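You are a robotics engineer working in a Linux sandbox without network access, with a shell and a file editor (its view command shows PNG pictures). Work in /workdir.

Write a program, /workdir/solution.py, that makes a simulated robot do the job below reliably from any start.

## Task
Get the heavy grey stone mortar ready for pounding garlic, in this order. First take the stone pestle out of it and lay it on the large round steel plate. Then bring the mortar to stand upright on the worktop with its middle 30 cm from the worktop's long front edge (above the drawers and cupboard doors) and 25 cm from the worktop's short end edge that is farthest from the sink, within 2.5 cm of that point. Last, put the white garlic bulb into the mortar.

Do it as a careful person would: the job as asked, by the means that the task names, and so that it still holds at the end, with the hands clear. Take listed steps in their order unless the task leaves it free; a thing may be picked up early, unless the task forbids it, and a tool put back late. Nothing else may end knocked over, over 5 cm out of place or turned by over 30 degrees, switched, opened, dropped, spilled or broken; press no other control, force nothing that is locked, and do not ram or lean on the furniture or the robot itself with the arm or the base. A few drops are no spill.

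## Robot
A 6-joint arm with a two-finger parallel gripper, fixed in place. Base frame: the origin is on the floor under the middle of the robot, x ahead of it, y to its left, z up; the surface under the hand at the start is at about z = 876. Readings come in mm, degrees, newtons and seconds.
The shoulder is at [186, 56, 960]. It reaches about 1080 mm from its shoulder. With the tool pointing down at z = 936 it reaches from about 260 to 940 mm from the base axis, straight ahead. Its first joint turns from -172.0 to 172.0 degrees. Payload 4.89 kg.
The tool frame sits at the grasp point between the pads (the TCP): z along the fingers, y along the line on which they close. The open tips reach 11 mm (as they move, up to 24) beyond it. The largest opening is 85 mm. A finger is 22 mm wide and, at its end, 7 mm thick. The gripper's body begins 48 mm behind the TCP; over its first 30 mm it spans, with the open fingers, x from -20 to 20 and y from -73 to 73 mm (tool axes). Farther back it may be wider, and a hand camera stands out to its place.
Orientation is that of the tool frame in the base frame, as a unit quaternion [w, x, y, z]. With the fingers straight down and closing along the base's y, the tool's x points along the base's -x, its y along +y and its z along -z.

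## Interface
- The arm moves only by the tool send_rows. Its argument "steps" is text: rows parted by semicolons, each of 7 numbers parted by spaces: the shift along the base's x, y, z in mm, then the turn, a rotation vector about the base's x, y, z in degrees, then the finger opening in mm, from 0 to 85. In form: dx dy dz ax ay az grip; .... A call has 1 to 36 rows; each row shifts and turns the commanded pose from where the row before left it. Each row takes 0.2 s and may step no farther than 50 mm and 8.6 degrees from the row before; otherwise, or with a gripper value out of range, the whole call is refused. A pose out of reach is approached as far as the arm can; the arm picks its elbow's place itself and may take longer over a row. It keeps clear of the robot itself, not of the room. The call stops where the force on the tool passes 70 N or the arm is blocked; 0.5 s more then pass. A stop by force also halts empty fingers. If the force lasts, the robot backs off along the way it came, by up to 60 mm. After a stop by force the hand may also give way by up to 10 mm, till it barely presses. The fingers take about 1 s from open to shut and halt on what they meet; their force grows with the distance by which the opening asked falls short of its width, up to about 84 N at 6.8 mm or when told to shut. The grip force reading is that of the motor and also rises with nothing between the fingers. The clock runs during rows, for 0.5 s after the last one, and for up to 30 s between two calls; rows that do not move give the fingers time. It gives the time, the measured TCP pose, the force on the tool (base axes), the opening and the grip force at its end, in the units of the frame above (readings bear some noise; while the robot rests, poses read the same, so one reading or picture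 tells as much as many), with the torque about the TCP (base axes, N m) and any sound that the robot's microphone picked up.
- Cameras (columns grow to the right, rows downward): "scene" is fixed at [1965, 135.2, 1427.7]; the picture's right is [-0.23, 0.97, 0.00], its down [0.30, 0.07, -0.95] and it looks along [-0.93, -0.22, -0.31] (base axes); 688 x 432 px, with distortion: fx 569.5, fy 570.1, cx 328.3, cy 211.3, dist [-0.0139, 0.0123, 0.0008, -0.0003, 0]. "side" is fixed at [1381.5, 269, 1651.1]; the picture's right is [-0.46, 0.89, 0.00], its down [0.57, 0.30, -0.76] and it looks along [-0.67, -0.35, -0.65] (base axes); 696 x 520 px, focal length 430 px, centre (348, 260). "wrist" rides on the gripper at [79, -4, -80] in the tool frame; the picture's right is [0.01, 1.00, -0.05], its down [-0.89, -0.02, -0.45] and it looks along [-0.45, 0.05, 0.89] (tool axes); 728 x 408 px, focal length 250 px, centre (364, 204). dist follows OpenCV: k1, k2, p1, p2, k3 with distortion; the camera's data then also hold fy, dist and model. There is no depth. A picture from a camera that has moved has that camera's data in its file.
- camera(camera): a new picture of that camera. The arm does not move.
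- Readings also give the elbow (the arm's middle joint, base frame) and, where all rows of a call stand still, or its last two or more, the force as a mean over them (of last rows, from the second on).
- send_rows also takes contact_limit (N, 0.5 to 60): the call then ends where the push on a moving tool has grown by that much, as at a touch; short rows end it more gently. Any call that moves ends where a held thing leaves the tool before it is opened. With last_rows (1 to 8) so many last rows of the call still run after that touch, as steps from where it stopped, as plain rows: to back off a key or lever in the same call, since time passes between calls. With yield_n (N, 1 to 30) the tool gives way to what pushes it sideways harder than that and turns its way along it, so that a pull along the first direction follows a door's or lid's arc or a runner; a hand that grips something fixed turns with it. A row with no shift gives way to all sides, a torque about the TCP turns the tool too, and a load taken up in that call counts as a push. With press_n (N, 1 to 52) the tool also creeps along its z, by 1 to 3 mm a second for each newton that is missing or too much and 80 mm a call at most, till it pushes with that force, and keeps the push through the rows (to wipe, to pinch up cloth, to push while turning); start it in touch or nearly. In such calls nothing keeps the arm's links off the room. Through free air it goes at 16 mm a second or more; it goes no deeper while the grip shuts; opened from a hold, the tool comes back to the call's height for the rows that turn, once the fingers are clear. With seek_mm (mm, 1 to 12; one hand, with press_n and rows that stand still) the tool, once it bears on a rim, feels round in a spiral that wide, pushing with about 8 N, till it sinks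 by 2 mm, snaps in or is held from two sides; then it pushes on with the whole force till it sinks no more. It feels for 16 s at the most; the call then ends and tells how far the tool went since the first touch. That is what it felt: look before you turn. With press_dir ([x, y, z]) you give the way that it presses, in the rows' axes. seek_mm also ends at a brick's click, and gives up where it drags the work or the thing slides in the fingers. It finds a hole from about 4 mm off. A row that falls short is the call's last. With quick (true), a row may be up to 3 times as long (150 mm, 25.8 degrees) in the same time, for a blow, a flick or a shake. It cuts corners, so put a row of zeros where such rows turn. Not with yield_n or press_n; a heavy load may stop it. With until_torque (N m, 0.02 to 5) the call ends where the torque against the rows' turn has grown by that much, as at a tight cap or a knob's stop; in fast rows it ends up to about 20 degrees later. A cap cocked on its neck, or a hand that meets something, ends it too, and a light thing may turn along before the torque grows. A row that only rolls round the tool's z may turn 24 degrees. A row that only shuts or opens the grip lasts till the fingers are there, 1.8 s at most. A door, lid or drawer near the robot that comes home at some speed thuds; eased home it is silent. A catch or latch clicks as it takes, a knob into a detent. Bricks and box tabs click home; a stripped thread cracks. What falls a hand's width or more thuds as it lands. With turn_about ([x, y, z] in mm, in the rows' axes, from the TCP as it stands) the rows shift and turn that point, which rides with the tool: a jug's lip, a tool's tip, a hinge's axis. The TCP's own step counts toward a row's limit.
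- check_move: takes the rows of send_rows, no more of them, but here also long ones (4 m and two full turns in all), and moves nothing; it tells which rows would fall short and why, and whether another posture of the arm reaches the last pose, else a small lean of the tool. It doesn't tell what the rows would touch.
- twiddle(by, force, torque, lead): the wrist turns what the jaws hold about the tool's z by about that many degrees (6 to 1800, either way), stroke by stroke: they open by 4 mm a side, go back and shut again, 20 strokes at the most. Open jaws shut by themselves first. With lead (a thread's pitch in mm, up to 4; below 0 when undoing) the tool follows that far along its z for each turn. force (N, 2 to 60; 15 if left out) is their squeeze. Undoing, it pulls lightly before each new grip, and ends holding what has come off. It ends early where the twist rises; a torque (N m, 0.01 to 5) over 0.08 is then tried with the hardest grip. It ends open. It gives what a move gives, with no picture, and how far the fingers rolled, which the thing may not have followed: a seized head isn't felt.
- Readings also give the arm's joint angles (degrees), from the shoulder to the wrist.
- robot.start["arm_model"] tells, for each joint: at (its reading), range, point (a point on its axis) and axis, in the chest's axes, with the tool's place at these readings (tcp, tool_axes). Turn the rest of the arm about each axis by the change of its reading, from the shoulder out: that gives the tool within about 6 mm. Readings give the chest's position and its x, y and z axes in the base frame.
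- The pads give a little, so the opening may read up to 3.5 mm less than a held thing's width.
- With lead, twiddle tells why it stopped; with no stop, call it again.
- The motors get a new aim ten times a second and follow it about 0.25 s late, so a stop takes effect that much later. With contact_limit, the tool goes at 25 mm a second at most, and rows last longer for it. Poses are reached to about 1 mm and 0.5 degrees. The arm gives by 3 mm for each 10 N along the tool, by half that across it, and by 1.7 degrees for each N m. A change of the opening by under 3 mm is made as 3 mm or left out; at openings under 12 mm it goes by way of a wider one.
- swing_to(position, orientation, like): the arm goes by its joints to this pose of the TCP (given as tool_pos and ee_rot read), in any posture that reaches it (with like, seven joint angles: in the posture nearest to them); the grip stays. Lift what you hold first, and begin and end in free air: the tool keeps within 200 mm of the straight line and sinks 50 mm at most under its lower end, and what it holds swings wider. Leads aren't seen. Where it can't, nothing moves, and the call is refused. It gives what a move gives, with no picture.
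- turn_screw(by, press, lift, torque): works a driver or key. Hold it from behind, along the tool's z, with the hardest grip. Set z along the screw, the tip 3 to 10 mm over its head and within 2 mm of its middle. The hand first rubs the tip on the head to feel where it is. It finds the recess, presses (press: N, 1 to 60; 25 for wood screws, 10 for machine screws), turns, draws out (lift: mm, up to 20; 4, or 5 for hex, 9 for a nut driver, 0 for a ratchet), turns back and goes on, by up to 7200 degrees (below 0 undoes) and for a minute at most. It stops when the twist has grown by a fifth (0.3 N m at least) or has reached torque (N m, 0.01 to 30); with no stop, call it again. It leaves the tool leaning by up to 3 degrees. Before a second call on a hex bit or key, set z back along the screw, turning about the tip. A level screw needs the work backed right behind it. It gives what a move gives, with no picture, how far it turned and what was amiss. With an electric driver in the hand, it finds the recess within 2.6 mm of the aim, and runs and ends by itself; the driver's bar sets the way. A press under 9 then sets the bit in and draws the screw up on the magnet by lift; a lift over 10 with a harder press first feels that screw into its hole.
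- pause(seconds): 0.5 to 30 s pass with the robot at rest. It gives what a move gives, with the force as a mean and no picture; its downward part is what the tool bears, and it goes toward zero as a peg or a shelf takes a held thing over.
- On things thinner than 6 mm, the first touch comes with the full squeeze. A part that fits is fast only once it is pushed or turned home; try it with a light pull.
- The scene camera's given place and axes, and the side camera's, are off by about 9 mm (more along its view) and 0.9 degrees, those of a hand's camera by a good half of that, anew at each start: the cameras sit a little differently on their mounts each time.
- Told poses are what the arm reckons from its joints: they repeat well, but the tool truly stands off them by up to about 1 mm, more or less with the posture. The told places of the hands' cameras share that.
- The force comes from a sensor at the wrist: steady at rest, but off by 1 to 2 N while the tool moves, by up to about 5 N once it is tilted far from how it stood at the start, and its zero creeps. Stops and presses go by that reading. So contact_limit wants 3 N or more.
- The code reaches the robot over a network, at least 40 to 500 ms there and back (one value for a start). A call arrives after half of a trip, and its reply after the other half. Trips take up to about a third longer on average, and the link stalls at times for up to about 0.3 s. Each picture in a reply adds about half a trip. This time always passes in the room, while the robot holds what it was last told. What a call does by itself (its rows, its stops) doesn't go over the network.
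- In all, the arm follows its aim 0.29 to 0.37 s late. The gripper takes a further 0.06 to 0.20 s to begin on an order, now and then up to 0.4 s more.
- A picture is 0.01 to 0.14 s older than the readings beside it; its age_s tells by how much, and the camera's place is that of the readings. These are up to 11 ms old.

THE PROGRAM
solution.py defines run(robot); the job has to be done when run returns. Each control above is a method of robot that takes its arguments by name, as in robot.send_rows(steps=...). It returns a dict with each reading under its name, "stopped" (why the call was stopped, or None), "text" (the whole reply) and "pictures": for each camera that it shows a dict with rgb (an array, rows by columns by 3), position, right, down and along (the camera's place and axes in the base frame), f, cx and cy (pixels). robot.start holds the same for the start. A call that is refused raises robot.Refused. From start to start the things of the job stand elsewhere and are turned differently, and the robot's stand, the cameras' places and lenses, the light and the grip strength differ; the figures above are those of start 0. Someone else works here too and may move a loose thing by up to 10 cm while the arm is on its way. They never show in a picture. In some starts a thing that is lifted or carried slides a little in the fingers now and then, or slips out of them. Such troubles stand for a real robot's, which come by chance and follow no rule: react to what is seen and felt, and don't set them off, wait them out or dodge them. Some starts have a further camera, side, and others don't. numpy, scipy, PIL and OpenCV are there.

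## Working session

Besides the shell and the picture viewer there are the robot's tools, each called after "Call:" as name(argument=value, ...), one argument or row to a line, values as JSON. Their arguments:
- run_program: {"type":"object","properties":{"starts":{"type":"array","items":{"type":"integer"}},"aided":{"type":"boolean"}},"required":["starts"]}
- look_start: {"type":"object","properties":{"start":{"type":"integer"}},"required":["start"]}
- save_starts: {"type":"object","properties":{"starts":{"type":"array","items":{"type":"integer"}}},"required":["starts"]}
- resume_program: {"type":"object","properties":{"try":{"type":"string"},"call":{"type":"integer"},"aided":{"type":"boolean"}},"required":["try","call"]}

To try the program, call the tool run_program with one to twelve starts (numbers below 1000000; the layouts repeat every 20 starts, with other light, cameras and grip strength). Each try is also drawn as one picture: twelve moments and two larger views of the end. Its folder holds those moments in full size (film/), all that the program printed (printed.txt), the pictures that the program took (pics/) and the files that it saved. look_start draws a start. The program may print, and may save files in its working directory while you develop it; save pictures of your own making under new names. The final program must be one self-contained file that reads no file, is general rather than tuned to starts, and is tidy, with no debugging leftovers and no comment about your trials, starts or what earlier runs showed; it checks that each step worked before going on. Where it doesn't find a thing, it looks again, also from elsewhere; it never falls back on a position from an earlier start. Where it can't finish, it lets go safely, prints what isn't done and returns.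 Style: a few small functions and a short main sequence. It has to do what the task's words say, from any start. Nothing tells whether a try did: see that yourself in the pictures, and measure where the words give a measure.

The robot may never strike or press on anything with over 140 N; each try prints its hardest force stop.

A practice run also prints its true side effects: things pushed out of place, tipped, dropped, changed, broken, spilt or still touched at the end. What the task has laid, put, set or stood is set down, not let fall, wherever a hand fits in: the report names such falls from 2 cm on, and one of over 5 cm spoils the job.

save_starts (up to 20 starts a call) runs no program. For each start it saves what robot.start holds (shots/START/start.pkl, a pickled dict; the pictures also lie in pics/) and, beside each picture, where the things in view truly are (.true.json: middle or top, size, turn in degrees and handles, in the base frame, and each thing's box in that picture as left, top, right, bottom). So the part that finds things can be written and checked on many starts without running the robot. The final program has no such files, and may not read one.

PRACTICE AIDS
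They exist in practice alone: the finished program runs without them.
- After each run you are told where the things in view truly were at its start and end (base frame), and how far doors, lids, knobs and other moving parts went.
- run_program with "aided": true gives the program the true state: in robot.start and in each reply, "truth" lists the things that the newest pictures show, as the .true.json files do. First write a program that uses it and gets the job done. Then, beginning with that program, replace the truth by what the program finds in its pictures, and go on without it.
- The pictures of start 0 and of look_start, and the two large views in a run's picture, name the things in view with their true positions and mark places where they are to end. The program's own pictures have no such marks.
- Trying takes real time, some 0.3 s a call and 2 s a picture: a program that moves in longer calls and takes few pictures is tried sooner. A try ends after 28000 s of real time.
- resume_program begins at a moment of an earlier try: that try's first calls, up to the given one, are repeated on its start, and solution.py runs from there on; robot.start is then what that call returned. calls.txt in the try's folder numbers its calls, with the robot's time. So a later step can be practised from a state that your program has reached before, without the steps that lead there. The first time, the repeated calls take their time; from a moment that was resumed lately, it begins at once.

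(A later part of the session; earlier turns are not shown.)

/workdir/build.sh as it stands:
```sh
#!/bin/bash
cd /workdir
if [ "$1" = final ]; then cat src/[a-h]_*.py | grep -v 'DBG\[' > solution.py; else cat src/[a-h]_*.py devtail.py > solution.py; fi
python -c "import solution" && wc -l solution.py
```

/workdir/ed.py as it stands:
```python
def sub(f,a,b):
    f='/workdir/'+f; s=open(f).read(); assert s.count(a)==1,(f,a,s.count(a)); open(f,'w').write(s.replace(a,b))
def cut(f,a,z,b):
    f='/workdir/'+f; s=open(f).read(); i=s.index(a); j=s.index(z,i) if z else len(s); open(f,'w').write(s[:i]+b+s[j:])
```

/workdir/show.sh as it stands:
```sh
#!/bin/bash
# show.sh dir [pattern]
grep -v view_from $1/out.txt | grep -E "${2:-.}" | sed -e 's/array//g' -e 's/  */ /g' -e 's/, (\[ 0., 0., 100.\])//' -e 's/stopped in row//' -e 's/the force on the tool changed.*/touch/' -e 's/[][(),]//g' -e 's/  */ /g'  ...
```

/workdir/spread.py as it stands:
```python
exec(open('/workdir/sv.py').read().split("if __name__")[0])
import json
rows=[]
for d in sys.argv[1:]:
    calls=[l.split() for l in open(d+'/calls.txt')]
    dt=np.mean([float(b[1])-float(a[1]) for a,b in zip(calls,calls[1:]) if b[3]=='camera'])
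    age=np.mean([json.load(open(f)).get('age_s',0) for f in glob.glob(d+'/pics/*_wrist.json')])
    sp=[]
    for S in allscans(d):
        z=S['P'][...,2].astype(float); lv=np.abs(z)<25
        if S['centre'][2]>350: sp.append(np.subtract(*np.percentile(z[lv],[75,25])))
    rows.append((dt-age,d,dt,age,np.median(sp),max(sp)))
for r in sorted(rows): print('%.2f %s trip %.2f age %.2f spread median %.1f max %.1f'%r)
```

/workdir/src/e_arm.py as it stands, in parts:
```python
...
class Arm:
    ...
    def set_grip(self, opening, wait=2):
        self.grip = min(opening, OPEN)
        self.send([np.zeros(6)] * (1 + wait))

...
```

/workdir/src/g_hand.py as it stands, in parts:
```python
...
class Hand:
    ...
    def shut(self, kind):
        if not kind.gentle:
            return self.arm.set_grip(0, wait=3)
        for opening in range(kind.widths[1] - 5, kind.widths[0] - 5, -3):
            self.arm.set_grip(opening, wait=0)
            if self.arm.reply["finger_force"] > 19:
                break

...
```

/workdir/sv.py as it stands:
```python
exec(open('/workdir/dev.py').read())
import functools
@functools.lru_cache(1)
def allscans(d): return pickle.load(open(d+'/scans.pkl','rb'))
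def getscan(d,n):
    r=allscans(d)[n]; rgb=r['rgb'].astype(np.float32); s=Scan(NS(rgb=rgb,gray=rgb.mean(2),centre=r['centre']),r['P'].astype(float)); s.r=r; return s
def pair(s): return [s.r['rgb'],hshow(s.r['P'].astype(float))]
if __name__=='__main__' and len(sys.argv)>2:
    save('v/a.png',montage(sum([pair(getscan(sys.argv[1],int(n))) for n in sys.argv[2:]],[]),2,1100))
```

Call:
run_program(
  starts=[41204,3024,3064,3009,3003,3006,3084,3028,3059,3037,3032,3035],
)

```text
start 41204: the program ran to its end; ended at 310 s after 203 calls; force stops 0; side effects: none; picture: runs/036_start41204/film.png
truly, at the start (base frame, mm): pestle middle [459.0, -584.0, 965.0], turned -79.0 degrees; steel plate middle [877.0, 187.0, 884.0], turned -161.0 degrees; mortar middle [449.0, -616.0, 918.0], turned -129.0 degrees; worktop right of the hob top [638.0, -326.0, 873.0], turned -175.0 degrees; garlic bulb middle [337.0, -113.0, 898.0], turned -120.0 degrees; dial middle [487.0, -360.0, 920.0], turned to 0.0 degrees (shut 0.0, open 355.0); kitchen timer middle [487.0, -360.0, 890.0], turned 126.0 degrees
truly, at the end (base frame, mm): pestle middle [876.0, 189.0, 895.0], turned -57.0 degrees; steel plate middle [877.0, 187.0, 884.0], turned -161.0 degrees; mortar middle [532.0, -25.0, 918.0], turned -100.0 degrees; worktop right of the hob top [638.0, -326.0, 873.0], turned -175.0 degrees; garlic bulb middle [533.0, -24.0, 922.0], turned -101.0 degrees; teaspoon middle [713.0, -55.0, 880.0], turned -151.0 degrees; steel cup of turmeric middle [826.0, -117.0, 891.0], turned -154.0 degrees
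truly, parts that move: dial turns from 0 (shut) to 355 (open) degrees: 0 at the start, 0 to 0 on the way, 0 at the end; top drawer slides from 0 (shut) to 475 (open) mm: 0 at the start, 0 to 0 on the way, 0 at the end; second drawer slides from 0 (shut) to 475 (open) mm: 0 at the start, 0 to 0 on the way, 0 at the end; front right burner knob turns from 0 (shut) to 180 (open) degrees: 0 at the start, 0 to 0 on the way, 0 at the end; yellow gas lever turns from 0 (shut) to 90 (open) degrees: 0 at the start, 0 to 0 on the way, 0 at the end
Setback: the mortar is not where it was
Done.
goal [533.6 -22.6 872.4] t 310.0

start 3024: the program ran to its end; ended at 316 s after 176 calls; force stops 0; side effects: none; picture: runs/036_start3024/film.png
truly, at the start (base frame, mm): pestle middle [459.0, -584.0, 965.0], turned -78.0 degrees; steel plate middle [877.0, 188.0, 884.0], turned -161.0 degrees; mortar middle [450.0, -616.0, 918.0], turned -129.0 degrees; worktop right of the hob top [638.0, -325.0, 873.0], turned -175.0 degrees; garlic bulb middle [337.0, -113.0, 898.0], turned -120.0 degrees; dial middle [487.0, -360.0, 920.0], turned to 0.0 degrees (shut 0.0, open 355.0); kitchen timer middle [487.0, -360.0, 890.0], turned 126.0 degrees; lid middle [725.0, -538.0, 1140.0], turned -112.0 degrees; steel tumbler middle [664.0, -397.0, 921.0], turned 141.0 degrees; sunflower oil bottle middle [725.0, -538.0, 1009.0], turned -112.0 degrees; steel bowl of grated coconut middle [797.0, -349.0, 899.0], turned 143.0 degrees
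truly, at the end (base frame, mm): pestle middle [875.0, 187.0, 895.0], turned -58.0 degrees; steel plate middle [877.0, 188.0, 884.0], turned -161.0 degrees; mortar middle [531.0, -22.0, 918.0], turned -129.0 degrees; worktop right of the hob top [638.0, -325.0, 873.0], turned -175.0 degrees; garlic bulb middle [533.0, -27.0, 922.0], turned -88.0 degrees; teaspoon middle [713.0, -54.0, 880.0], turned -151.0 degrees; steel cup of turmeric middle [827.0, -117.0, 891.0], turned -154.0 degrees
truly, parts that move: dial turns from 0 (shut) to 355 (open) degrees: 0 at the start, 0 to 0 on the way, 0 at the end; yellow gas lever turns from 0 (shut) to 90 (open) degrees: 0 at the start, 0 to 0 on the way, 0 at the end; front right burner knob turns from 0 (shut) to 180 (open) degrees: 0 at the start, 0 to 0 on the way, 0 at the end
Done.
goal [533.1 -23.3 871.2] t 315.0

start 3064: the program ran to its end; ended at 282 s after 202 calls; force stops 0; side effects: none; picture: runs/036_start3064/film.png
truly, at the start (base frame, mm): pestle middle [458.0, -582.0, 966.0], turned -104.0 degrees; steel plate middle [877.0, 188.0, 884.0], turned -161.0 degrees; mortar middle [450.0, -616.0, 918.0], turned -129.0 degrees; worktop right of the hob top [638.0, -325.0, 873.0], turned -175.0 degrees; garlic bulb middle [337.0, -113.0, 898.0], turned -120.0 degrees; dial middle [487.0, -360.0, 920.0], turned to 0.0 degrees (shut 0.0, open 355.0); teaspoon middle [713.0, -54.0, 880.0], turned -151.0 degrees; kitchen timer middle [487.0, -360.0, 890.0], turned 126.0 degrees
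truly, at the end (base frame, mm): pestle middle [878.0, 188.0, 895.0], turned -68.0 degrees; steel plate middle [877.0, 188.0, 884.0], turned -161.0 degrees; mortar middle [534.0, -22.0, 918.0], turned -122.0 degrees; worktop right of the hob top [638.0, -325.0, 873.0], turned -175.0 degrees; garlic bulb middle [536.0, -24.0, 922.0], turned -83.0 degrees; teaspoon middle [713.0, -54.0, 880.0], turned -151.0 degrees; steel cup of turmeric middle [827.0, -117.0, 891.0], turned -154.0 degrees
truly, parts that move: dial turns from 0 (shut) to 355 (open) degrees: 0 at the start, 0 to 0 on the way, 0 at the end; front right burner knob turns from 0 (shut) to 180 (open) degrees: 0 at the start, 0 to 0 on the way, 0 at the end; yellow gas lever turns from 0 (shut) to 90 (open) degrees: 0 at the start, 0 to 0 on the way, 0 at the end
Setback: the mortar is not where it was
Done.
goal [534.1 -22.5 871.6] t 282.2

start 3009: the program ran to its end; ended at 309 s after 214 calls; force stops 0; side effects: none; picture: runs/036_start3009/film.png
truly, at the start (base frame, mm): pestle middle [375.0, -620.0, 964.0], turned -130.0 degrees; steel plate middle [950.0, 88.0, 882.0], turned -5.0 degrees; mortar middle [353.0, -646.0, 915.0], turned -156.0 degrees; worktop right of the hob top [622.0, -423.0, 870.0], turned 178.0 degrees; garlic bulb middle [335.0, -152.0, 896.0], turned -84.0 degrees
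truly, at the end (base frame, mm): pestle middle [949.0, 86.0, 893.0], turned -64.0 degrees; steel plate middle [950.0, 88.0, 882.0], turned -5.0 degrees; mortar middle [551.0, -112.0, 915.0], turned -116.0 degrees; worktop right of the hob top [622.0, -423.0, 870.0], turned 178.0 degrees; garlic bulb middle [549.0, -112.0, 920.0], turned -54.0 degrees; steel cup of turmeric middle [809.0, -188.0, 888.0], turned 156.0 degrees
truly, parts that move: dial turns from 0 (shut) to 355 (open) degrees: 0 at the start, 0 to 0 on the way, 0 at the end; front right burner knob turns from 0 (shut) to 180 (open) degrees: 0 at the start, 0 to 0 on the way, 0 at the end; yellow gas lever turns from 0 (shut) to 90 (open) degrees: 0 at the start, 0 to 0 on the way, 0 at the end
Setback: the mortar is not where it was
Done.
goal [ 553.3 -110.4  869.8] t 308.6

start 3003: the program ran to its end; ended at 314 s after 210 calls; force stops 0; side effects: none; picture: runs/036_start3003/film.png
truly, at the start (base frame, mm): pestle middle [843.0, -494.0, 962.0], turned -72.0 degrees; steel plate middle [893.0, 422.0, 880.0], turned -35.0 degrees; mortar middle [853.0, -526.0, 913.0], turned -98.0 degrees; worktop right of the hob top [879.0, -195.0, 868.0], turned -138.0 degrees; garlic bulb middle [723.0, -245.0, 894.0], turned -69.0 degrees
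truly, at the end (base frame, mm): pestle middle [895.0, 423.0, 891.0], turned -41.0 degrees; steel plate middle [893.0, 422.0, 880.0], turned -35.0 degrees; mortar middle [615.0, -16.0, 913.0], turned -85.0 degrees; worktop right of the hob top [879.0, -195.0, 868.0], turned -138.0 degrees; garlic bulb middle [614.0, -15.0, 918.0], turned -61.0 degrees; steel cup of turmeric middle [888.0, 129.0, 887.0], turned -133.0 degrees
truly, parts that move: dial turns from 0 (shut) to 355 (open) degrees: 0 at the start, 0 to 0 on the way, 0 at the end; front right burner knob turns from 0 (shut) to 180 (open) degrees: 0 at the start, 0 to 0 on the way, 0 at the end; back right burner knob turns from 0 (shut) to 180 (open) degrees: 0 at the start, 0 to 0 on the way, 0 at the end; middle burner knob turns from 0 (shut) to 180 (open) degrees: 0 at the start, 0 to 0 on the way, 0 at the end; yellow gas lever turns from 0 (shut) to 90 (open) degrees: 0 at the start, 0 to 0 on the way, 0 at the end
Setback: the mortar is not where it was
Done.
goal [614.4 -15.8 870.6] t 313.7

start 3006: the program ran to its end; ended at 446 s after 251 calls; force stops 0; side effects: none; picture: runs/036_start3006/film.png
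truly, at the start (base frame, mm): pestle middle [456.0, -603.0, 972.0], turned -145.0 degrees; steel plate middle [769.0, 155.0, 892.0], turned -154.0 degrees; mortar middle [430.0, -621.0, 925.0], turned -157.0 degrees; worktop right of the hob top [626.0, -352.0, 880.0], turned -179.0 degrees; garlic bulb middle [335.0, -174.0, 906.0], turned 150.0 degrees; teaspoon middle [655.0, -160.0, 887.0], turned -104.0 degrees; dial middle [466.0, -411.0, 928.0], turned to 0.0 degrees (shut 0.0, open 355.0); steel tumbler middle [645.0, -393.0, 929.0], turned -139.0 degrees; kitchen timer middle [466.0, -411.0, 898.0], turned -154.0 degrees; steel cup of salt middle [768.0, -244.0, 899.0], turned -120.0 degrees; steel cup of turmeric middle [786.0, -130.0, 899.0], turned -125.0 degrees; lid middle [721.0, -569.0, 1148.0], turned -172.0 degrees
truly, at the end (base frame, mm): pestle middle [770.0, 164.0, 903.0], turned -101.0 degrees; steel plate middle [769.0, 155.0, 892.0], turned -154.0 degrees; mortar middle [540.0, -45.0, 925.0], turned -115.0 degrees; worktop right of the hob top [626.0, -352.0, 880.0], turned -179.0 degrees; garlic bulb middle [543.0, -48.0, 930.0], turned -168.0 degrees; steel cup of turmeric middle [786.0, -130.0, 899.0], turned -125.0 degrees
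truly, parts that move: dial turns from 0 (shut) to 355 (open) degrees: 0 at the start, 0 to 0 on the way, 0 at the end; top drawer slides from 0 (shut) to 475 (open) mm: 0 at the start, 0 to 0 on the way, 0 at the end; second drawer slides from 0 (shut) to 475 (open) mm: 0 at the start, 0 to 0 on the way, 0 at the end; yellow gas lever turns from 0 (shut) to 90 (open) degrees: 0 at the start, 0 to 0 on the way, 0 at the end
Setback: stopped in row 1: the held thing left the tool; the commanded pose is now the measured one
Setback: stopped in row 1: the held thing left the tool; the commanded pose is now the measured one
Done.
goal [539.6 -45.1 879.4] t 445.1

start 3084: the program ran to its end; ended at 333 s after 203 calls; force stops 0; side effects: none; picture: runs/036_start3084/film.png
truly, at the start (base frame, mm): pestle middle [459.0, -584.0, 965.0], turned -79.0 degrees; steel plate middle [877.0, 188.0, 884.0], turned -161.0 degrees; mortar middle [450.0, -616.0, 918.0], turned -129.0 degrees; worktop right of the hob top [638.0, -325.0, 873.0], turned -175.0 degrees; garlic bulb middle [337.0, -113.0, 898.0], turned -120.0 degrees; dial middle [487.0, -360.0, 920.0], turned to 0.0 degrees (shut 0.0, open 355.0); kitchen timer middle [487.0, -360.0, 890.0], turned 126.0 degrees
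truly, at the end (base frame, mm): pestle middle [883.0, 188.0, 895.0], turned -67.0 degrees; steel plate middle [877.0, 188.0, 884.0], turned -161.0 degrees; mortar middle [532.0, -23.0, 918.0], turned -99.0 degrees; worktop right of the hob top [638.0, -325.0, 873.0], turned -175.0 degrees; garlic bulb middle [534.0, -27.0, 922.0], turned -90.0 degrees; teaspoon middle [713.0, -54.0, 880.0], turned -151.0 degrees; steel cup of turmeric middle [827.0, -117.0, 891.0], turned -154.0 degrees
truly, parts that move: dial turns from 0 (shut) to 355 (open) degrees: 0 at the start, 0 to 0 on the way, 0 at the end; top drawer slides from 0 (shut) to 475 (open) mm: 0 at the start, 0 to 0 on the way, 0 at the end; second drawer slides from 0 (shut) to 475 (open) mm: 0 at the start, 0 to 0 on the way, 0 at the end; front right burner knob turns from 0 (shut) to 180 (open) degrees: 0 at the start, 0 to 0 on the way, 0 at the end; yellow gas lever turns from 0 (shut) to 90 (open) degrees: 0 at the start, 0 to 0 on the way, 0 at the end
Setback: the mortar is not where it was
Done.
goal [533.6 -23.  872.9] t 332.8

start 3028: the program ran to its end; ended at 271 s after 193 calls; force stops 0; side effects: none; picture: runs/036_start3028/film.png
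truly, at the start (base frame, mm): pestle middle [448.0, -582.0, 959.0], turned -124.0 degrees; steel plate middle [820.0, 98.0, 877.0], turned -168.0 degrees; mortar middle [429.0, -610.0, 911.0], turned -150.0 degrees; worktop right of the hob top [683.0, -358.0, 866.0], turned -177.0 degrees; garlic bulb middle [395.0, -421.0, 891.0], turned 138.0 degrees; teaspoon middle [725.0, -138.0, 873.0], turned -142.0 degrees; steel tumbler middle [603.0, -336.0, 914.0], turned -145.0 degrees
truly, at the end (base frame, mm): pestle middle [820.0, 103.0, 888.0], turned -79.0 degrees; steel plate middle [820.0, 98.0, 877.0], turned -168.0 degrees; mortar middle [589.0, -53.0, 911.0], turned -130.0 degrees; worktop right of the hob top [683.0, -358.0, 866.0], turned -177.0 degrees; garlic bulb middle [588.0, -58.0, 915.0], turned 134.0 degrees; steel cup of turmeric middle [862.0, -88.0, 884.0], turned -141.0 degrees; teaspoon middle [725.0, -138.0, 873.0], turned -142.0 degrees
truly, parts that move: dial turns from 0 (shut) to 355 (open) degrees: 0 at the start, 0 to 0 on the way, 0 at the end; top drawer slides from 0 (shut) to 475 (open) mm: 0 at the start, 0 to 0 on the way, 0 at the end; yellow gas lever turns from 0 (shut) to 90 (open) degrees: 0 at the start, 0 to 0 on the way, 0 at the end
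Done.
goal [587.1 -51.6 864.4] t 271.1

start 3059: the program ran to its end; ended at 307 s after 209 calls; force stops 0; side effects: none; picture: runs/036_start3059/film.png
truly, at the start (base frame, mm): pestle middle [471.0, -564.0, 967.0], turned -130.0 degrees; steel plate middle [821.0, 187.0, 885.0], turned 21.0 degrees; mortar middle [449.0, -591.0, 918.0], turned -156.0 degrees; worktop right of the hob top [663.0, -330.0, 873.0], turned -173.0 degrees; garlic bulb middle [423.0, -376.0, 899.0], turned 39.0 degrees; dial middle [506.0, -349.0, 921.0], turned to 0.0 degrees (shut 0.0, open 355.0); kitchen timer middle [506.0, -349.0, 891.0], turned 142.0 degrees; steel tumbler middle [637.0, -377.0, 922.0], turned 136.0 degrees; lid middle [702.0, -592.0, 1141.0], turned 176.0 degrees; teaspoon middle [728.0, -180.0, 880.0], turned -105.0 degrees; sunflower oil bottle middle [702.0, -592.0, 1010.0], turned 176.0 degrees; steel cup of salt middle [798.0, -227.0, 892.0], turned -140.0 degrees; steel bowl of grated coconut middle [793.0, -378.0, 900.0], turned -144.0 degrees
truly, at the end (base frame, mm): pestle middle [822.0, 187.0, 896.0], turned -86.0 degrees; steel plate middle [821.0, 187.0, 885.0], turned 21.0 degrees; mortar middle [547.0, -34.0, 918.0], turned -117.0 degrees; worktop right of the hob top [663.0, -330.0, 873.0], turned -173.0 degrees; garlic bulb middle [548.0, -30.0, 923.0], turned 66.0 degrees; steel cup of turmeric middle [827.0, -41.0, 892.0], turned -145.0 degrees
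truly, parts that move: dial turns from 0 (shut) to 355 (open) degrees: 0 at the start, 0 to 0 on the way, 0 at the end; yellow gas lever turns from 0 (shut) to 90 (open) degrees: 0 at the start, 0 to 0 on the way, 0 at the end
Setback: the mortar is not where it was
Done.
goal [547.  -32.1 874.7] t 306.3

start 3037: the program ran to its end; ended at 262 s after 174 calls; force stops 0; side effects: none; picture: runs/036_start3037/film.png
truly, at the start (base frame, mm): pestle middle [420.0, -543.0, 971.0], turned -109.0 degrees; steel plate middle [813.0, 119.0, 888.0], turned -169.0 degrees; mortar middle [409.0, -576.0, 922.0], turned -135.0 degrees; worktop right of the hob top [608.0, -373.0, 877.0], turned -179.0 degrees; garlic bulb middle [507.0, -268.0, 903.0], turned 42.0 degrees
truly, at the end (base frame, mm): pestle middle [816.0, 117.0, 899.0], turned -71.0 degrees; steel plate middle [813.0, 119.0, 888.0], turned -169.0 degrees; mortar middle [525.0, -64.0, 922.0], turned -94.0 degrees; garlic bulb middle [524.0, -63.0, 927.0], turned 63.0 degrees; steel cup of turmeric middle [833.0, -91.0, 895.0], turned -165.0 degrees; teaspoon middle [673.0, -137.0, 884.0], turned -111.0 degrees
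truly, parts that move: dial turns from 0 (shut) to 355 (open) degrees: 0 at the start, 0 to 0 on the way, 0 at the end
Done.
goal [525.8 -62.6 876.7] t 261.9

start 3032: the program ran to its end; ended at 279 s after 174 calls; force stops 0; side effects: none; picture: runs/036_start3032/film.png
truly, at the start (base frame, mm): pestle middle [421.0, -591.0, 966.0], turned -116.0 degrees; steel plate middle [876.0, 121.0, 884.0], turned -173.0 degrees; mortar middle [406.0, -623.0, 917.0], turned -142.0 degrees; worktop right of the hob top [642.0, -371.0, 872.0], turned -179.0 degrees; garlic bulb middle [514.0, -269.0, 898.0], turned -100.0 degrees
truly, at the end (base frame, mm): pestle middle [875.0, 124.0, 895.0], turned -81.0 degrees; steel plate middle [876.0, 121.0, 884.0], turned -173.0 degrees; mortar middle [558.0, -63.0, 917.0], turned -124.0 degrees; worktop right of the hob top [642.0, -371.0, 872.0], turned -179.0 degrees; garlic bulb middle [561.0, -68.0, 922.0], turned -89.0 degrees; steel cup of turmeric middle [812.0, -115.0, 891.0], turned -142.0 degrees; teaspoon middle [699.0, -151.0, 880.0], turned -62.0 degrees
truly, parts that move: dial turns from 0 (shut) to 355 (open) degrees: 0 at the start, 0 to 0 on the way, 0 at the end
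Done.
goal [557.8 -63.3 874.9] t 279.0

start 3035: the program ran to its end; ended at 359 s after 181 calls; force stops 0; side effects: none; picture: runs/036_start3035/film.png
truly, at the start (base frame, mm): pestle middle [491.0, -520.0, 962.0], turned -153.0 degrees; steel plate middle [768.0, 137.0, 881.0], turned -89.0 degrees; mortar middle [467.0, -542.0, 915.0], turned -159.0 degrees; worktop right of the hob top [654.0, -327.0, 870.0], turned -176.0 degrees; garlic bulb middle [382.0, -238.0, 895.0], turned 83.0 degrees
truly, at the end (base frame, mm): pestle middle [771.0, 135.0, 893.0], turned -107.0 degrees; steel plate middle [768.0, 137.0, 881.0], turned -89.0 degrees; mortar middle [552.0, -23.0, 915.0], turned -158.0 degrees; worktop right of the hob top [654.0, -327.0, 870.0], turned -176.0 degrees; garlic bulb middle [549.0, -15.0, 919.0], turned 74.0 degrees; steel cup of turmeric middle [825.0, -103.0, 888.0], turned -160.0 degrees; teaspoon middle [712.0, -96.0, 877.0], turned -83.0 degrees
truly, parts that move: dial turns from 0 (shut) to 355 (open) degrees: 0 at the start, 0 to 0 on the way, 0 at the end; top drawer slides from 0 (shut) to 475 (open) mm: 0 at the start, 0 to 0 on the way, 0 at the end; second drawer slides from 0 (shut) to 475 (open) mm: 0 at the start, 0 to 0 on the way, 0 at the end; yellow gas lever turns from 0 (shut) to 90 (open) degrees: 0 at the start, 0 to 0 on the way, 0 at the end
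Done.
goal [552.6 -23.7 871.2] t 358.3
```

```bash
cd /workdir; timeout 400 python spread.py runs/036_*; grep -h FIND runs/036*/out.txt | awk '{print $2, ($5=="None"?"none":"ok"), $NF}' | sort -k1,1 -k2,2 -k3,3n | awk '{k=$1" "$2; a[k]=a[k]" "int($3)} END {for (k in a) print k":"substr(a[k],1,150)}'; for s in 41204 3024 3084; do ./show.sh runs/036_start$s "FIND pestle" | head -5; echo; done; for s in 41204 3064 3009 3003 3084 3059; do ./show.sh runs/036_start$s "FIND mortar|PRINT" | grep -B2 -A1 "not where"; echo; done; ./show.sh runs/036_start3006 | grep -B6 -A9 "PRINT Setback"
```

```text
-0.06 runs/036_start3064 trip 0.06 age 0.11 spread median 3.6 max 10.2
-0.04 runs/036_start3003 trip 0.07 age 0.11 spread median 3.2 max 8.0
-0.03 runs/036_start3009 trip 0.07 age 0.10 spread median 4.1 max 11.3
0.01 runs/036_start3028 trip 0.05 age 0.04 spread median 4.3 max 6.8
0.04 runs/036_start41204 trip 0.16 age 0.12 spread median 3.1 max 8.3
0.07 runs/036_start3037 trip 0.11 age 0.04 spread median 3.9 max 6.4
0.10 runs/036_start3059 trip 0.13 age 0.03 spread median 5.0 max 10.0
0.11 runs/036_start3032 trip 0.15 age 0.04 spread median 7.2 max 9.8
0.16 runs/036_start3084 trip 0.25 age 0.09 spread median 7.8 max 13.1
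0.26 runs/036_start3024 trip 0.29 age 0.03 spread median 6.1 max 9.8
0.32 runs/036_start3006 trip 0.36 age 0.03 spread median 3.6 max 6.7
0.46 runs/036_start3035 trip 0.50 age 0.03 spread median 3.4 max 8.3
plate none: 16 17 17 18 20 26 31 31
pestle ok: 229 263 266 283 296 305 339 356 357 358 363 371 372 378 380 386 395 395 400 406 409 409 416 417 421 421 422 436 441 448 449 450 453 454 466 466 474 4
mortar none: 0 0 0 0 0 0 0 0 0 0 0 0 0 0 0 12 12 44 51
plate ok: 35 39 41 45 46 47 48 48 49 49 50 50 51 51 51 51 52 52 54 60 62 63 64 70 90 90 92 93 93 93 94 94 95 95 95 95 96 96 96 96 96 96 97 97 97 97 97 98 98 98
garlic ok: 149 154 165 169 169 173 177 178 179 181 183 186 186 188 189 189 190 191 193 199 207 213 216 216 233 234 238 259 270 274 277 287 288 291 291 296 308 3
mortar ok: 393 587 617 724 737 740 757 757 757 774 780 783 788 789 792 795 796 821 823 824 830 832 845 850 856 867 868 881 883 897 899 915 915 930 930 936 936 9
garlic none: 20 102 106
FIND pestle scan 3 128.1 -850.4 90.4 -5.6 57.3 81.8 score 283.0
FIND pestle scan 4 128. -848.4 94. -4.7 -62.6 -77.8 score 448.0
FIND pestle scan 6 607.4 -118.5 21. -51.5 85.7 -3.1 score 449.0
FIND pestle scan 20 607.9 -117.7 19.4 -51.1 85.8 -4.8 score 395.0

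FIND pestle scan 3 132.2 -850.9 90.6 -5.2 56.8 82.1 score 296.0
FIND pestle scan 4 132.9 -851.9 91.1 -7.8 57.6 81.4 score 596.0
FIND pestle scan 6 609.4 -118.1 20.8 -51.5 85.6 -4.6 score 386.0
FIND pestle scan 16 606.9 -119.3 20. -51.1 85.8 -4.5 score 409.0

FIND pestle scan 3 127.7 -849.9 90.3 -5.1 56.8 82.2 score 266.0
FIND pestle scan 4 127.5 -850.8 90. -6.6 57.6 81.4 score 596.0
FIND pestle scan 6 612.9 -118. 18.3 -34.3 93.8 -5. score 417.0
FIND pestle scan 20 614.3 -117.8 17.8 -37.5 92.5 -5.1 score 395.0

FIND mortar scan 8 114.6 -882.5 0. score 1411.0
FIND mortar scan 9 180.5 -879.7 0. score 1216.0
PRINT Setback: the mortar is not where it was
FIND mortar scan 11 179. -878.5 0. score 1517.0

FIND mortar scan 8 116.8 -884.3 0. score 1366.0
FIND mortar scan 9 130.4 -816. 0. score 1324.0
PRINT Setback: the mortar is not where it was
FIND mortar scan 11 130.4 -815.4 0. score 1475.0

FIND mortar scan 10 67.5 -842.4 0. score 1485.0
FIND mortar scan 11 124. -875.6 0. score 796.0
PRINT Setback: the mortar is not where it was
FIND mortar scan 13 123.5 -876.5 0. score 1521.0

FIND mortar scan 8 88.1 -839.2 0. score 1382.0
FIND mortar scan 9 182. -816.8 0. score 845.0
PRINT Setback: the mortar is not where it was
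FIND mortar scan 11 181.2 -818.1 0. score 1407.0

FIND mortar scan 8 114.8 -882.8 0. score 1420.0
FIND mortar scan 9 170.2 -829.1 0. score 1180.0
PRINT Setback: the mortar is not where it was
FIND mortar scan 11 169.8 -828.8 0. score 1449.0

FIND mortar scan 8 84.5 -842.2 0. score 1390.0
FIND mortar scan 9 143.7 -872.8 0. score 789.0
PRINT Setback: the mortar is not where it was
FIND mortar scan 11 143.5 -873.2 0. score 1467.0

 reach_down t 278.7 n 11 44.3 -426.2 11.4 lean 0 J6 -13.3 str 265 F 0.0 -0.1 1.7 gap 85.2 0.1 9: touch
 reach_down t 279.9 n 1 43.1 -424. 31.3 lean 0 J6 -12.7 str 276 F 0.4 0.0 -0.2 gap 85.2 0.1 
 set_grip t 281.6 n 1 43.1 -424.1 31.3 lean 0 J6 -12.9 str 277 F 0.6 0.3 -0.6 gap 63.1 0.6 
 set_grip t 283.5 n 1 43.1 -424.1 31.3 lean 0 J6 -12.9 str 277 F 0.6 0.2 -0.6 gap 60.5 0.0 
 set_grip t 285.5 n 1 43.1 -424.1 31.3 lean 0 J6 -12.9 str 277 F 0.6 0.4 -0.7 gap 57.1 0.1 
 set_grip t 287.6 n 1 43.2 -424. 31.7 lean 0 J6 -12.9 str 277 F 0.8 0.4 -0.7 gap 55.7 3.7 1: the held thing left the tool; the commande 
PRINT Setback: 1: the held thing left the tool; the commanded pose is now the measured one
 set_grip t 289.6 n 3 43. -424.2 31.5 lean 0 J6 -12.9 str 277 F 0.7 0.3 -0.6 gap 64.3 0.1 
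 back_off t 292.0 n 6 43.4 -424. 106.7 lean 0 J6 -12.9 str 334 F 0.7 -0.1 -0.6 gap 64.3 0.2 
STEP put_garlic
 rise t 294.2 n 6 50.4 -427.3 339.6 lean 5 J6 -29.4 str 556 F 0.2 0.0 -0.5 gap 85.2 0.0 
FIND mortar scan 16 250.9 -300.8 0. score 1376.0
FIND mortar scan 16 250.9 -300.8 0. score 1376.0
FIND garlic scan 17 43.5 -425.6 -2. score 173.0
 approach t 314.5 n 2 51.2 -429.1 339.8 lean 5 J6 -32.7 str 558 F 0.4 0.0 -0.3 gap 85.2 0.0 
FIND garlic scan 18 44.3 -424.5 -2. score 291.0
--
 reach_down t 330.3 n 11 44.6 -424.3 11.6 lean 0 J6 -12.6 str 262 F 0.2 -0.1 0.5 gap 85.2 0.3 9: touch
 reach_down t 331.5 n 1 44.5 -424.3 31.2 lean 1 J6 -12.8 str 278 F 0.2 0.0 -0.2 gap 85.2 0.0 
 set_grip t 333.2 n 1 44.5 -424.3 31.4 lean 1 J6 -12.8 str 279 F 0.4 -0.2 -0.1 gap 63.1 0.6 
 set_grip t 335.2 n 1 44.5 -424.3 31.5 lean 1 J6 -12.8 str 279 F 0.2 -0.2 -0.1 gap 60.5 0.1 
 set_grip t 337.1 n 1 44.5 -424.3 31.5 lean 1 J6 -12.8 str 279 F 0.2 0.0 -0.2 gap 57.1 0.0 
 set_grip t 339.2 n 1 44.6 -424.2 31.7 lean 1 J6 -12.7 str 279 F 0.5 -0.3 0.2 gap 55.7 10.3 1: the held thing left the tool; the commande 
PRINT Setback: 1: the held thing left the tool; the commanded pose is now the measured one
ROUTE 3. 16. 3.
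 carry t 342.6 n 9 119.9 -500.1 41.9 lean 0 J6 -9.1 str 373 F 0.1 0.0 -0.4 gap 55.7 7.7 
 set_down t 344.6 n 11 120. -499.8 31. lean 0 J6 -9.1 str 367 F 0.0 -0.1 -0.5 gap 55.7 8.6 6: touch
 set_down t 345.9 n 8 120.1 -499.9 30.7 lean 0 J6 -9.2 str 367 F -0.2 -0.5 -0.8 gap 55.7 7.5 2: touch
 set_grip t 347.8 n 3 120. -499.8 30.7 lean 0 J6 -9.1 str 367 F -0.1 -0.4 -0.4 gap 63.6 0.1 
 back_off t 350.1 n 6 119.5 -499.7 106.4 lean 0 J6 -9.2 str 411 F 0.6 -0.3 -0.3 gap 63.6 0.0 
 back_off t 352.3 n 6 119.7 -499.8 181.3 lean 0 J6 -9.2 str 464 F -0.1 -0.8 -0.4 gap 85.2 0.1 
STEP put_garlic
 rise t 354.2 n 4 97.2 -489. 340.1 lean 0 J6 -31.6 str 576 F -0.7 0.3 -0.4 gap 85.2 0.0 
```

```bash
cd /workdir; for d in runs/033_start3018 runs/033_start3039 runs/035_start3006; do echo $d; ./show.sh $d | grep -B3 -A3 "PRINT Setback: 1:" | cut -c1-140; done; echo; for d in runs/029_* runs/033_* runs/035_* runs/036_*; do echo -n "${d#runs/} "; grep -E "set_grip|bring|carry" $d/out.txt | sed 's/.*\(set_grip\|bring\|carry\).*gap/\1/' | awk '$2>45 && $2<62 && $3>1.5 {printf "%s:%s/%s ", substr($1,1,1),$2,$3}'; echo; done
```

```text
runs/033_start3018
 set_grip t 219.0 n 1 78.9 -287.1 30.8 lean 0 J6 -7.2 str 311 F 0.5 0.3 0.4 gap 60.4 0.1 
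 set_grip t 220.6 n 1 78.9 -287.1 30.9 lean 0 J6 -7.2 str 311 F 0.5 0.4 0.3 gap 57.2 0.1 
 set_grip t 222.5 n 1 78.9 -287. 31.2 lean 0 J6 -7.1 str 311 F 0.2 0.1 0.4 gap 55.5 4.1 1: the held thing left the tool; the commande 
PRINT Setback: 1: the held thing left the tool; the commanded pose is now the measured one
ROUTE 24. 27.
 carry t 224.1 n 9 85.2 -282.6 71.2 lean 0 J6 -7.5 str 339 F -0.3 0.2 0.5 gap 54.5 0.1 4: the held thing left the tool; the commande 
 set_grip t 225.6 n 3 85.4 -282.5 71.2 lean 0 J6 -7.5 str 339 F -0.2 0.2 0.5 gap 62.4 0.0 
runs/033_start3039
 set_grip t 217.0 n 1 86.4 -627.9 31.8 lean 0 J6 -67.5 str 446 F -0.1 0.1 -0.2 gap 60.5 0.0 
 set_grip t 218.7 n 1 86.4 -627.9 31.8 lean 0 J6 -67.5 str 446 F -0.2 0.3 -0.2 gap 57.1 0.0 
 set_grip t 220.6 n 1 86.4 -627.9 32.1 lean 0 J6 -67.5 str 446 F 0.1 0.1 0.2 gap 55.7 3.1 1: the held thing left the tool; the commande 
PRINT Setback: 1: the held thing left the tool; the commanded pose is now the measured one
 set_grip t 222.2 n 3 86.4 -627.9 32.1 lean 0 J6 -67.5 str 446 F -0.2 0.2 0.0 gap 64.1 0.0 
 back_off t 224.2 n 6 86.2 -627.5 107.2 lean 0 J6 -67.5 str 482 F 0.1 0.0 -0.2 gap 64.1 0.0 
STEP put_garlic
runs/035_start3006
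 set_grip t 324.4 n 1 44.6 -425. 29.9 lean 0 J6 2.3 str 276 F 1.0 0.1 -0.7 gap 60.5 0.1 
 set_grip t 326.4 n 1 44.6 -425. 29.9 lean 0 J6 2.3 str 276 F 0.8 0.3 -0.7 gap 57.1 0.2 
 set_grip t 328.6 n 1 44.6 -425. 30.3 lean 0 J6 2.3 str 276 F 0.9 0.2 -0.8 gap 55.9 8.4 1: the held thing left the tool; the commande 
PRINT Setback: 1: the held thing left the tool; the commanded pose is now the measured one
ROUTE 4. 3.
 carry t 330.2 n 8 46.5 -426.3 43.2 lean 0 J6 2.1 str 287 F -0.2 -0.3 -0.8 gap 55.2 4.5 2: the held thing left the tool; the commande 
 set_down t 332.1 n 11 46.1 -426. 33.4 lean 0 J6 2.1 str 280 F 0.2 -0.3 0.0 gap 55.2 6.7 5: touch

029_start2100 
029_start2101 s:56.1/8.2 s:56.1/29.9 b:56.1/29.6 c:56.1/30.2 
029_start2102 s:55.6/2.8 s:55.6/11.6 s:55.6/21.0 b:55.6/20.8 c:55.6/20.4 
029_start2103 s:57.3/6.8 s:57.3/16.9 s:57.3/24.8 b:57.3/24.8 c:57.3/26.3 
029_start2104 s:55.6/3.4 s:55.6/17.3 s:55.6/31.9 b:55.6/31.6 c:55.2/29.8 
029_start2105 s:55.9/4.0 s:55.9/16.0 s:55.9/27.6 b:55.9/27.3 c:55.9/27.7 
029_start2106 s:56.0/4.7 s:56.0/21.0 b:56.0/21.9 c:56.0/21.2 
029_start2108 s:56.8/10.8 s:56.8/35.4 b:56.8/35.6 c:56.8/35.3 
029_start2111 s:55.6/2.4 s:55.6/9.0 s:55.6/16.3 s:55.6/20.9 b:55.6/20.1 c:55.6/20.2 
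029_start2113 s:55.9/2.3 s:55.9/10.9 s:55.9/19.4 b:55.9/19.6 c:55.9/18.9 
029_start2118 s:56.0/3.9 s:56.0/15.5 s:56.0/28.1 b:56.0/28.1 c:56.0/27.9 
029_start2119 s:55.7/5.5 s:55.7/27.7 b:55.7/27.8 c:53.9/18.6 
033_start2100 s:56.0/8.7 s:56.0/46.9 b:56.0/46.6 c:56.0/46.6 
033_start2107 s:55.2/1.7 s:55.2/21.0 b:55.2/21.3 c:55.2/21.2 
033_start2110 s:56.2/5.5 s:55.8/25.1 b:55.8/24.6 c:55.8/25.2 
033_start2112 s:56.0/4.8 s:56.0/13.6 s:56.0/24.0 b:56.0/24.1 c:56.0/24.0 
033_start2114 s:57.6/28.0 b:57.6/27.2 c:57.6/27.4 
033_start2115 s:56.2/7.6 s:56.2/26.8 b:56.2/26.6 c:56.2/26.5 
033_start2117 s:56.3/7.5 s:56.3/31.9 b:56.3/31.1 c:56.3/31.6 
033_start3009 s:57.3/19.3 b:57.3/18.9 c:57.3/18.4 
033_start3016 s:55.4/4.2 s:55.4/27.3 b:55.4/27.1 c:55.0/26.5 
033_start3018 s:55.5/4.1 s:55.5/21.1 b:55.5/21.2 c:55.5/20.7 
033_start3020 s:56.1/7.0 s:56.1/35.7 b:56.1/34.4 c:55.5/34.0 
033_start3039 s:55.7/3.1 s:56.0/4.9 s:56.0/16.8 s:56.0/29.7 b:56.0/30.5 c:55.7/28.8 
035_start3001 s:56.0/9.7 s:56.0/36.1 b:56.0/36.2 c:56.0/36.2 
035_start3003 s:56.2/6.1 s:56.2/31.6 b:56.2/32.3 c:56.2/32.1 
035_start3004 s:55.9/6.1 s:55.9/12.4 s:55.9/21.3 b:55.9/21.1 c:55.9/21.5 
035_start3006 s:55.9/8.4 c:55.2/4.5 s:55.7/42.0 b:55.7/42.2 c:54.7/35.4 
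035_start3008 s:57.3/11.4 s:57.3/20.2 b:57.3/21.2 c:56.4/18.8 
035_start3011 s:55.5/4.8 s:55.5/40.3 b:55.5/39.9 c:55.5/39.9 
035_start3013 s:55.1/3.5 s:55.1/24.6 b:55.1/24.6 c:54.7/23.0 
035_start3023 s:58.0/2.1 s:57.6/30.1 b:57.6/30.1 c:57.6/30.3 
035_start3024 s:55.6/7.2 s:55.6/28.1 b:55.6/29.0 c:55.6/27.8 
035_start3044 s:56.1/4.7 s:55.8/21.9 b:55.8/22.1 c:55.8/21.2 
035_start3064 s:54.8/3.0 s:54.8/26.6 b:54.8/26.6 c:54.0/21.8 
035_start41204 s:55.9/7.9 s:55.9/21.1 b:55.9/20.7 c:55.9/20.7 
036_start3003 s:56.2/7.0 s:56.2/32.1 b:56.2/31.9 c:56.2/31.8 
036_start3006 s:55.7/3.7 s:55.7/10.3 c:55.7/7.7 s:55.2/5.0 s:55.2/36.1 b:55.2/36.5 c:55.2/35.8 
036_start3009 s:57.6/1.6 s:57.6/26.9 b:57.6/26.7 c:57.6/26.4 
036_start3024 s:55.6/5.8 s:55.6/27.6 b:55.6/28.4 c:55.6/27.8 
036_start3028 s:56.6/10.9 s:56.6/19.6 b:56.6/19.6 c:55.9/17.6 
036_start3032 s:57.2/6.9 s:57.2/20.0 b:57.2/19.4 c:57.2/19.9 
036_start3035 s:57.4/15.2 s:57.4/31.0 b:57.4/30.9 c:57.4/30.8 
036_start3037 s:56.4/11.3 s:56.4/49.0 b:56.4/48.9 c:56.4/48.8 
036_start3059 s:55.4/12.6 s:55.4/27.1 b:55.4/27.2 c:54.7/22.2 
036_start3064 s:55.5/7.8 s:55.5/30.3 b:55.5/29.7 c:55.5/29.2 
036_start3084 s:55.5/6.0 s:55.5/27.4 b:55.5/27.1 c:55.5/27.4 
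036_start41204 s:55.9/5.0 s:55.9/20.7 b:55.9/20.8 c:55.9/21.0 
```

```bash
cd /workdir; python - <<'E'
from ed import *
sub('src/g_hand.py', '''            self.arm.set_grip(opening, wait=0)
''', '''            with contextlib.suppress(Setback):  # the first light touch can pass for a thing that has left the tool
                self.arm.set_grip(opening, wait=0)
''')
E
./build.sh
```

```text
1031 solution.py
```

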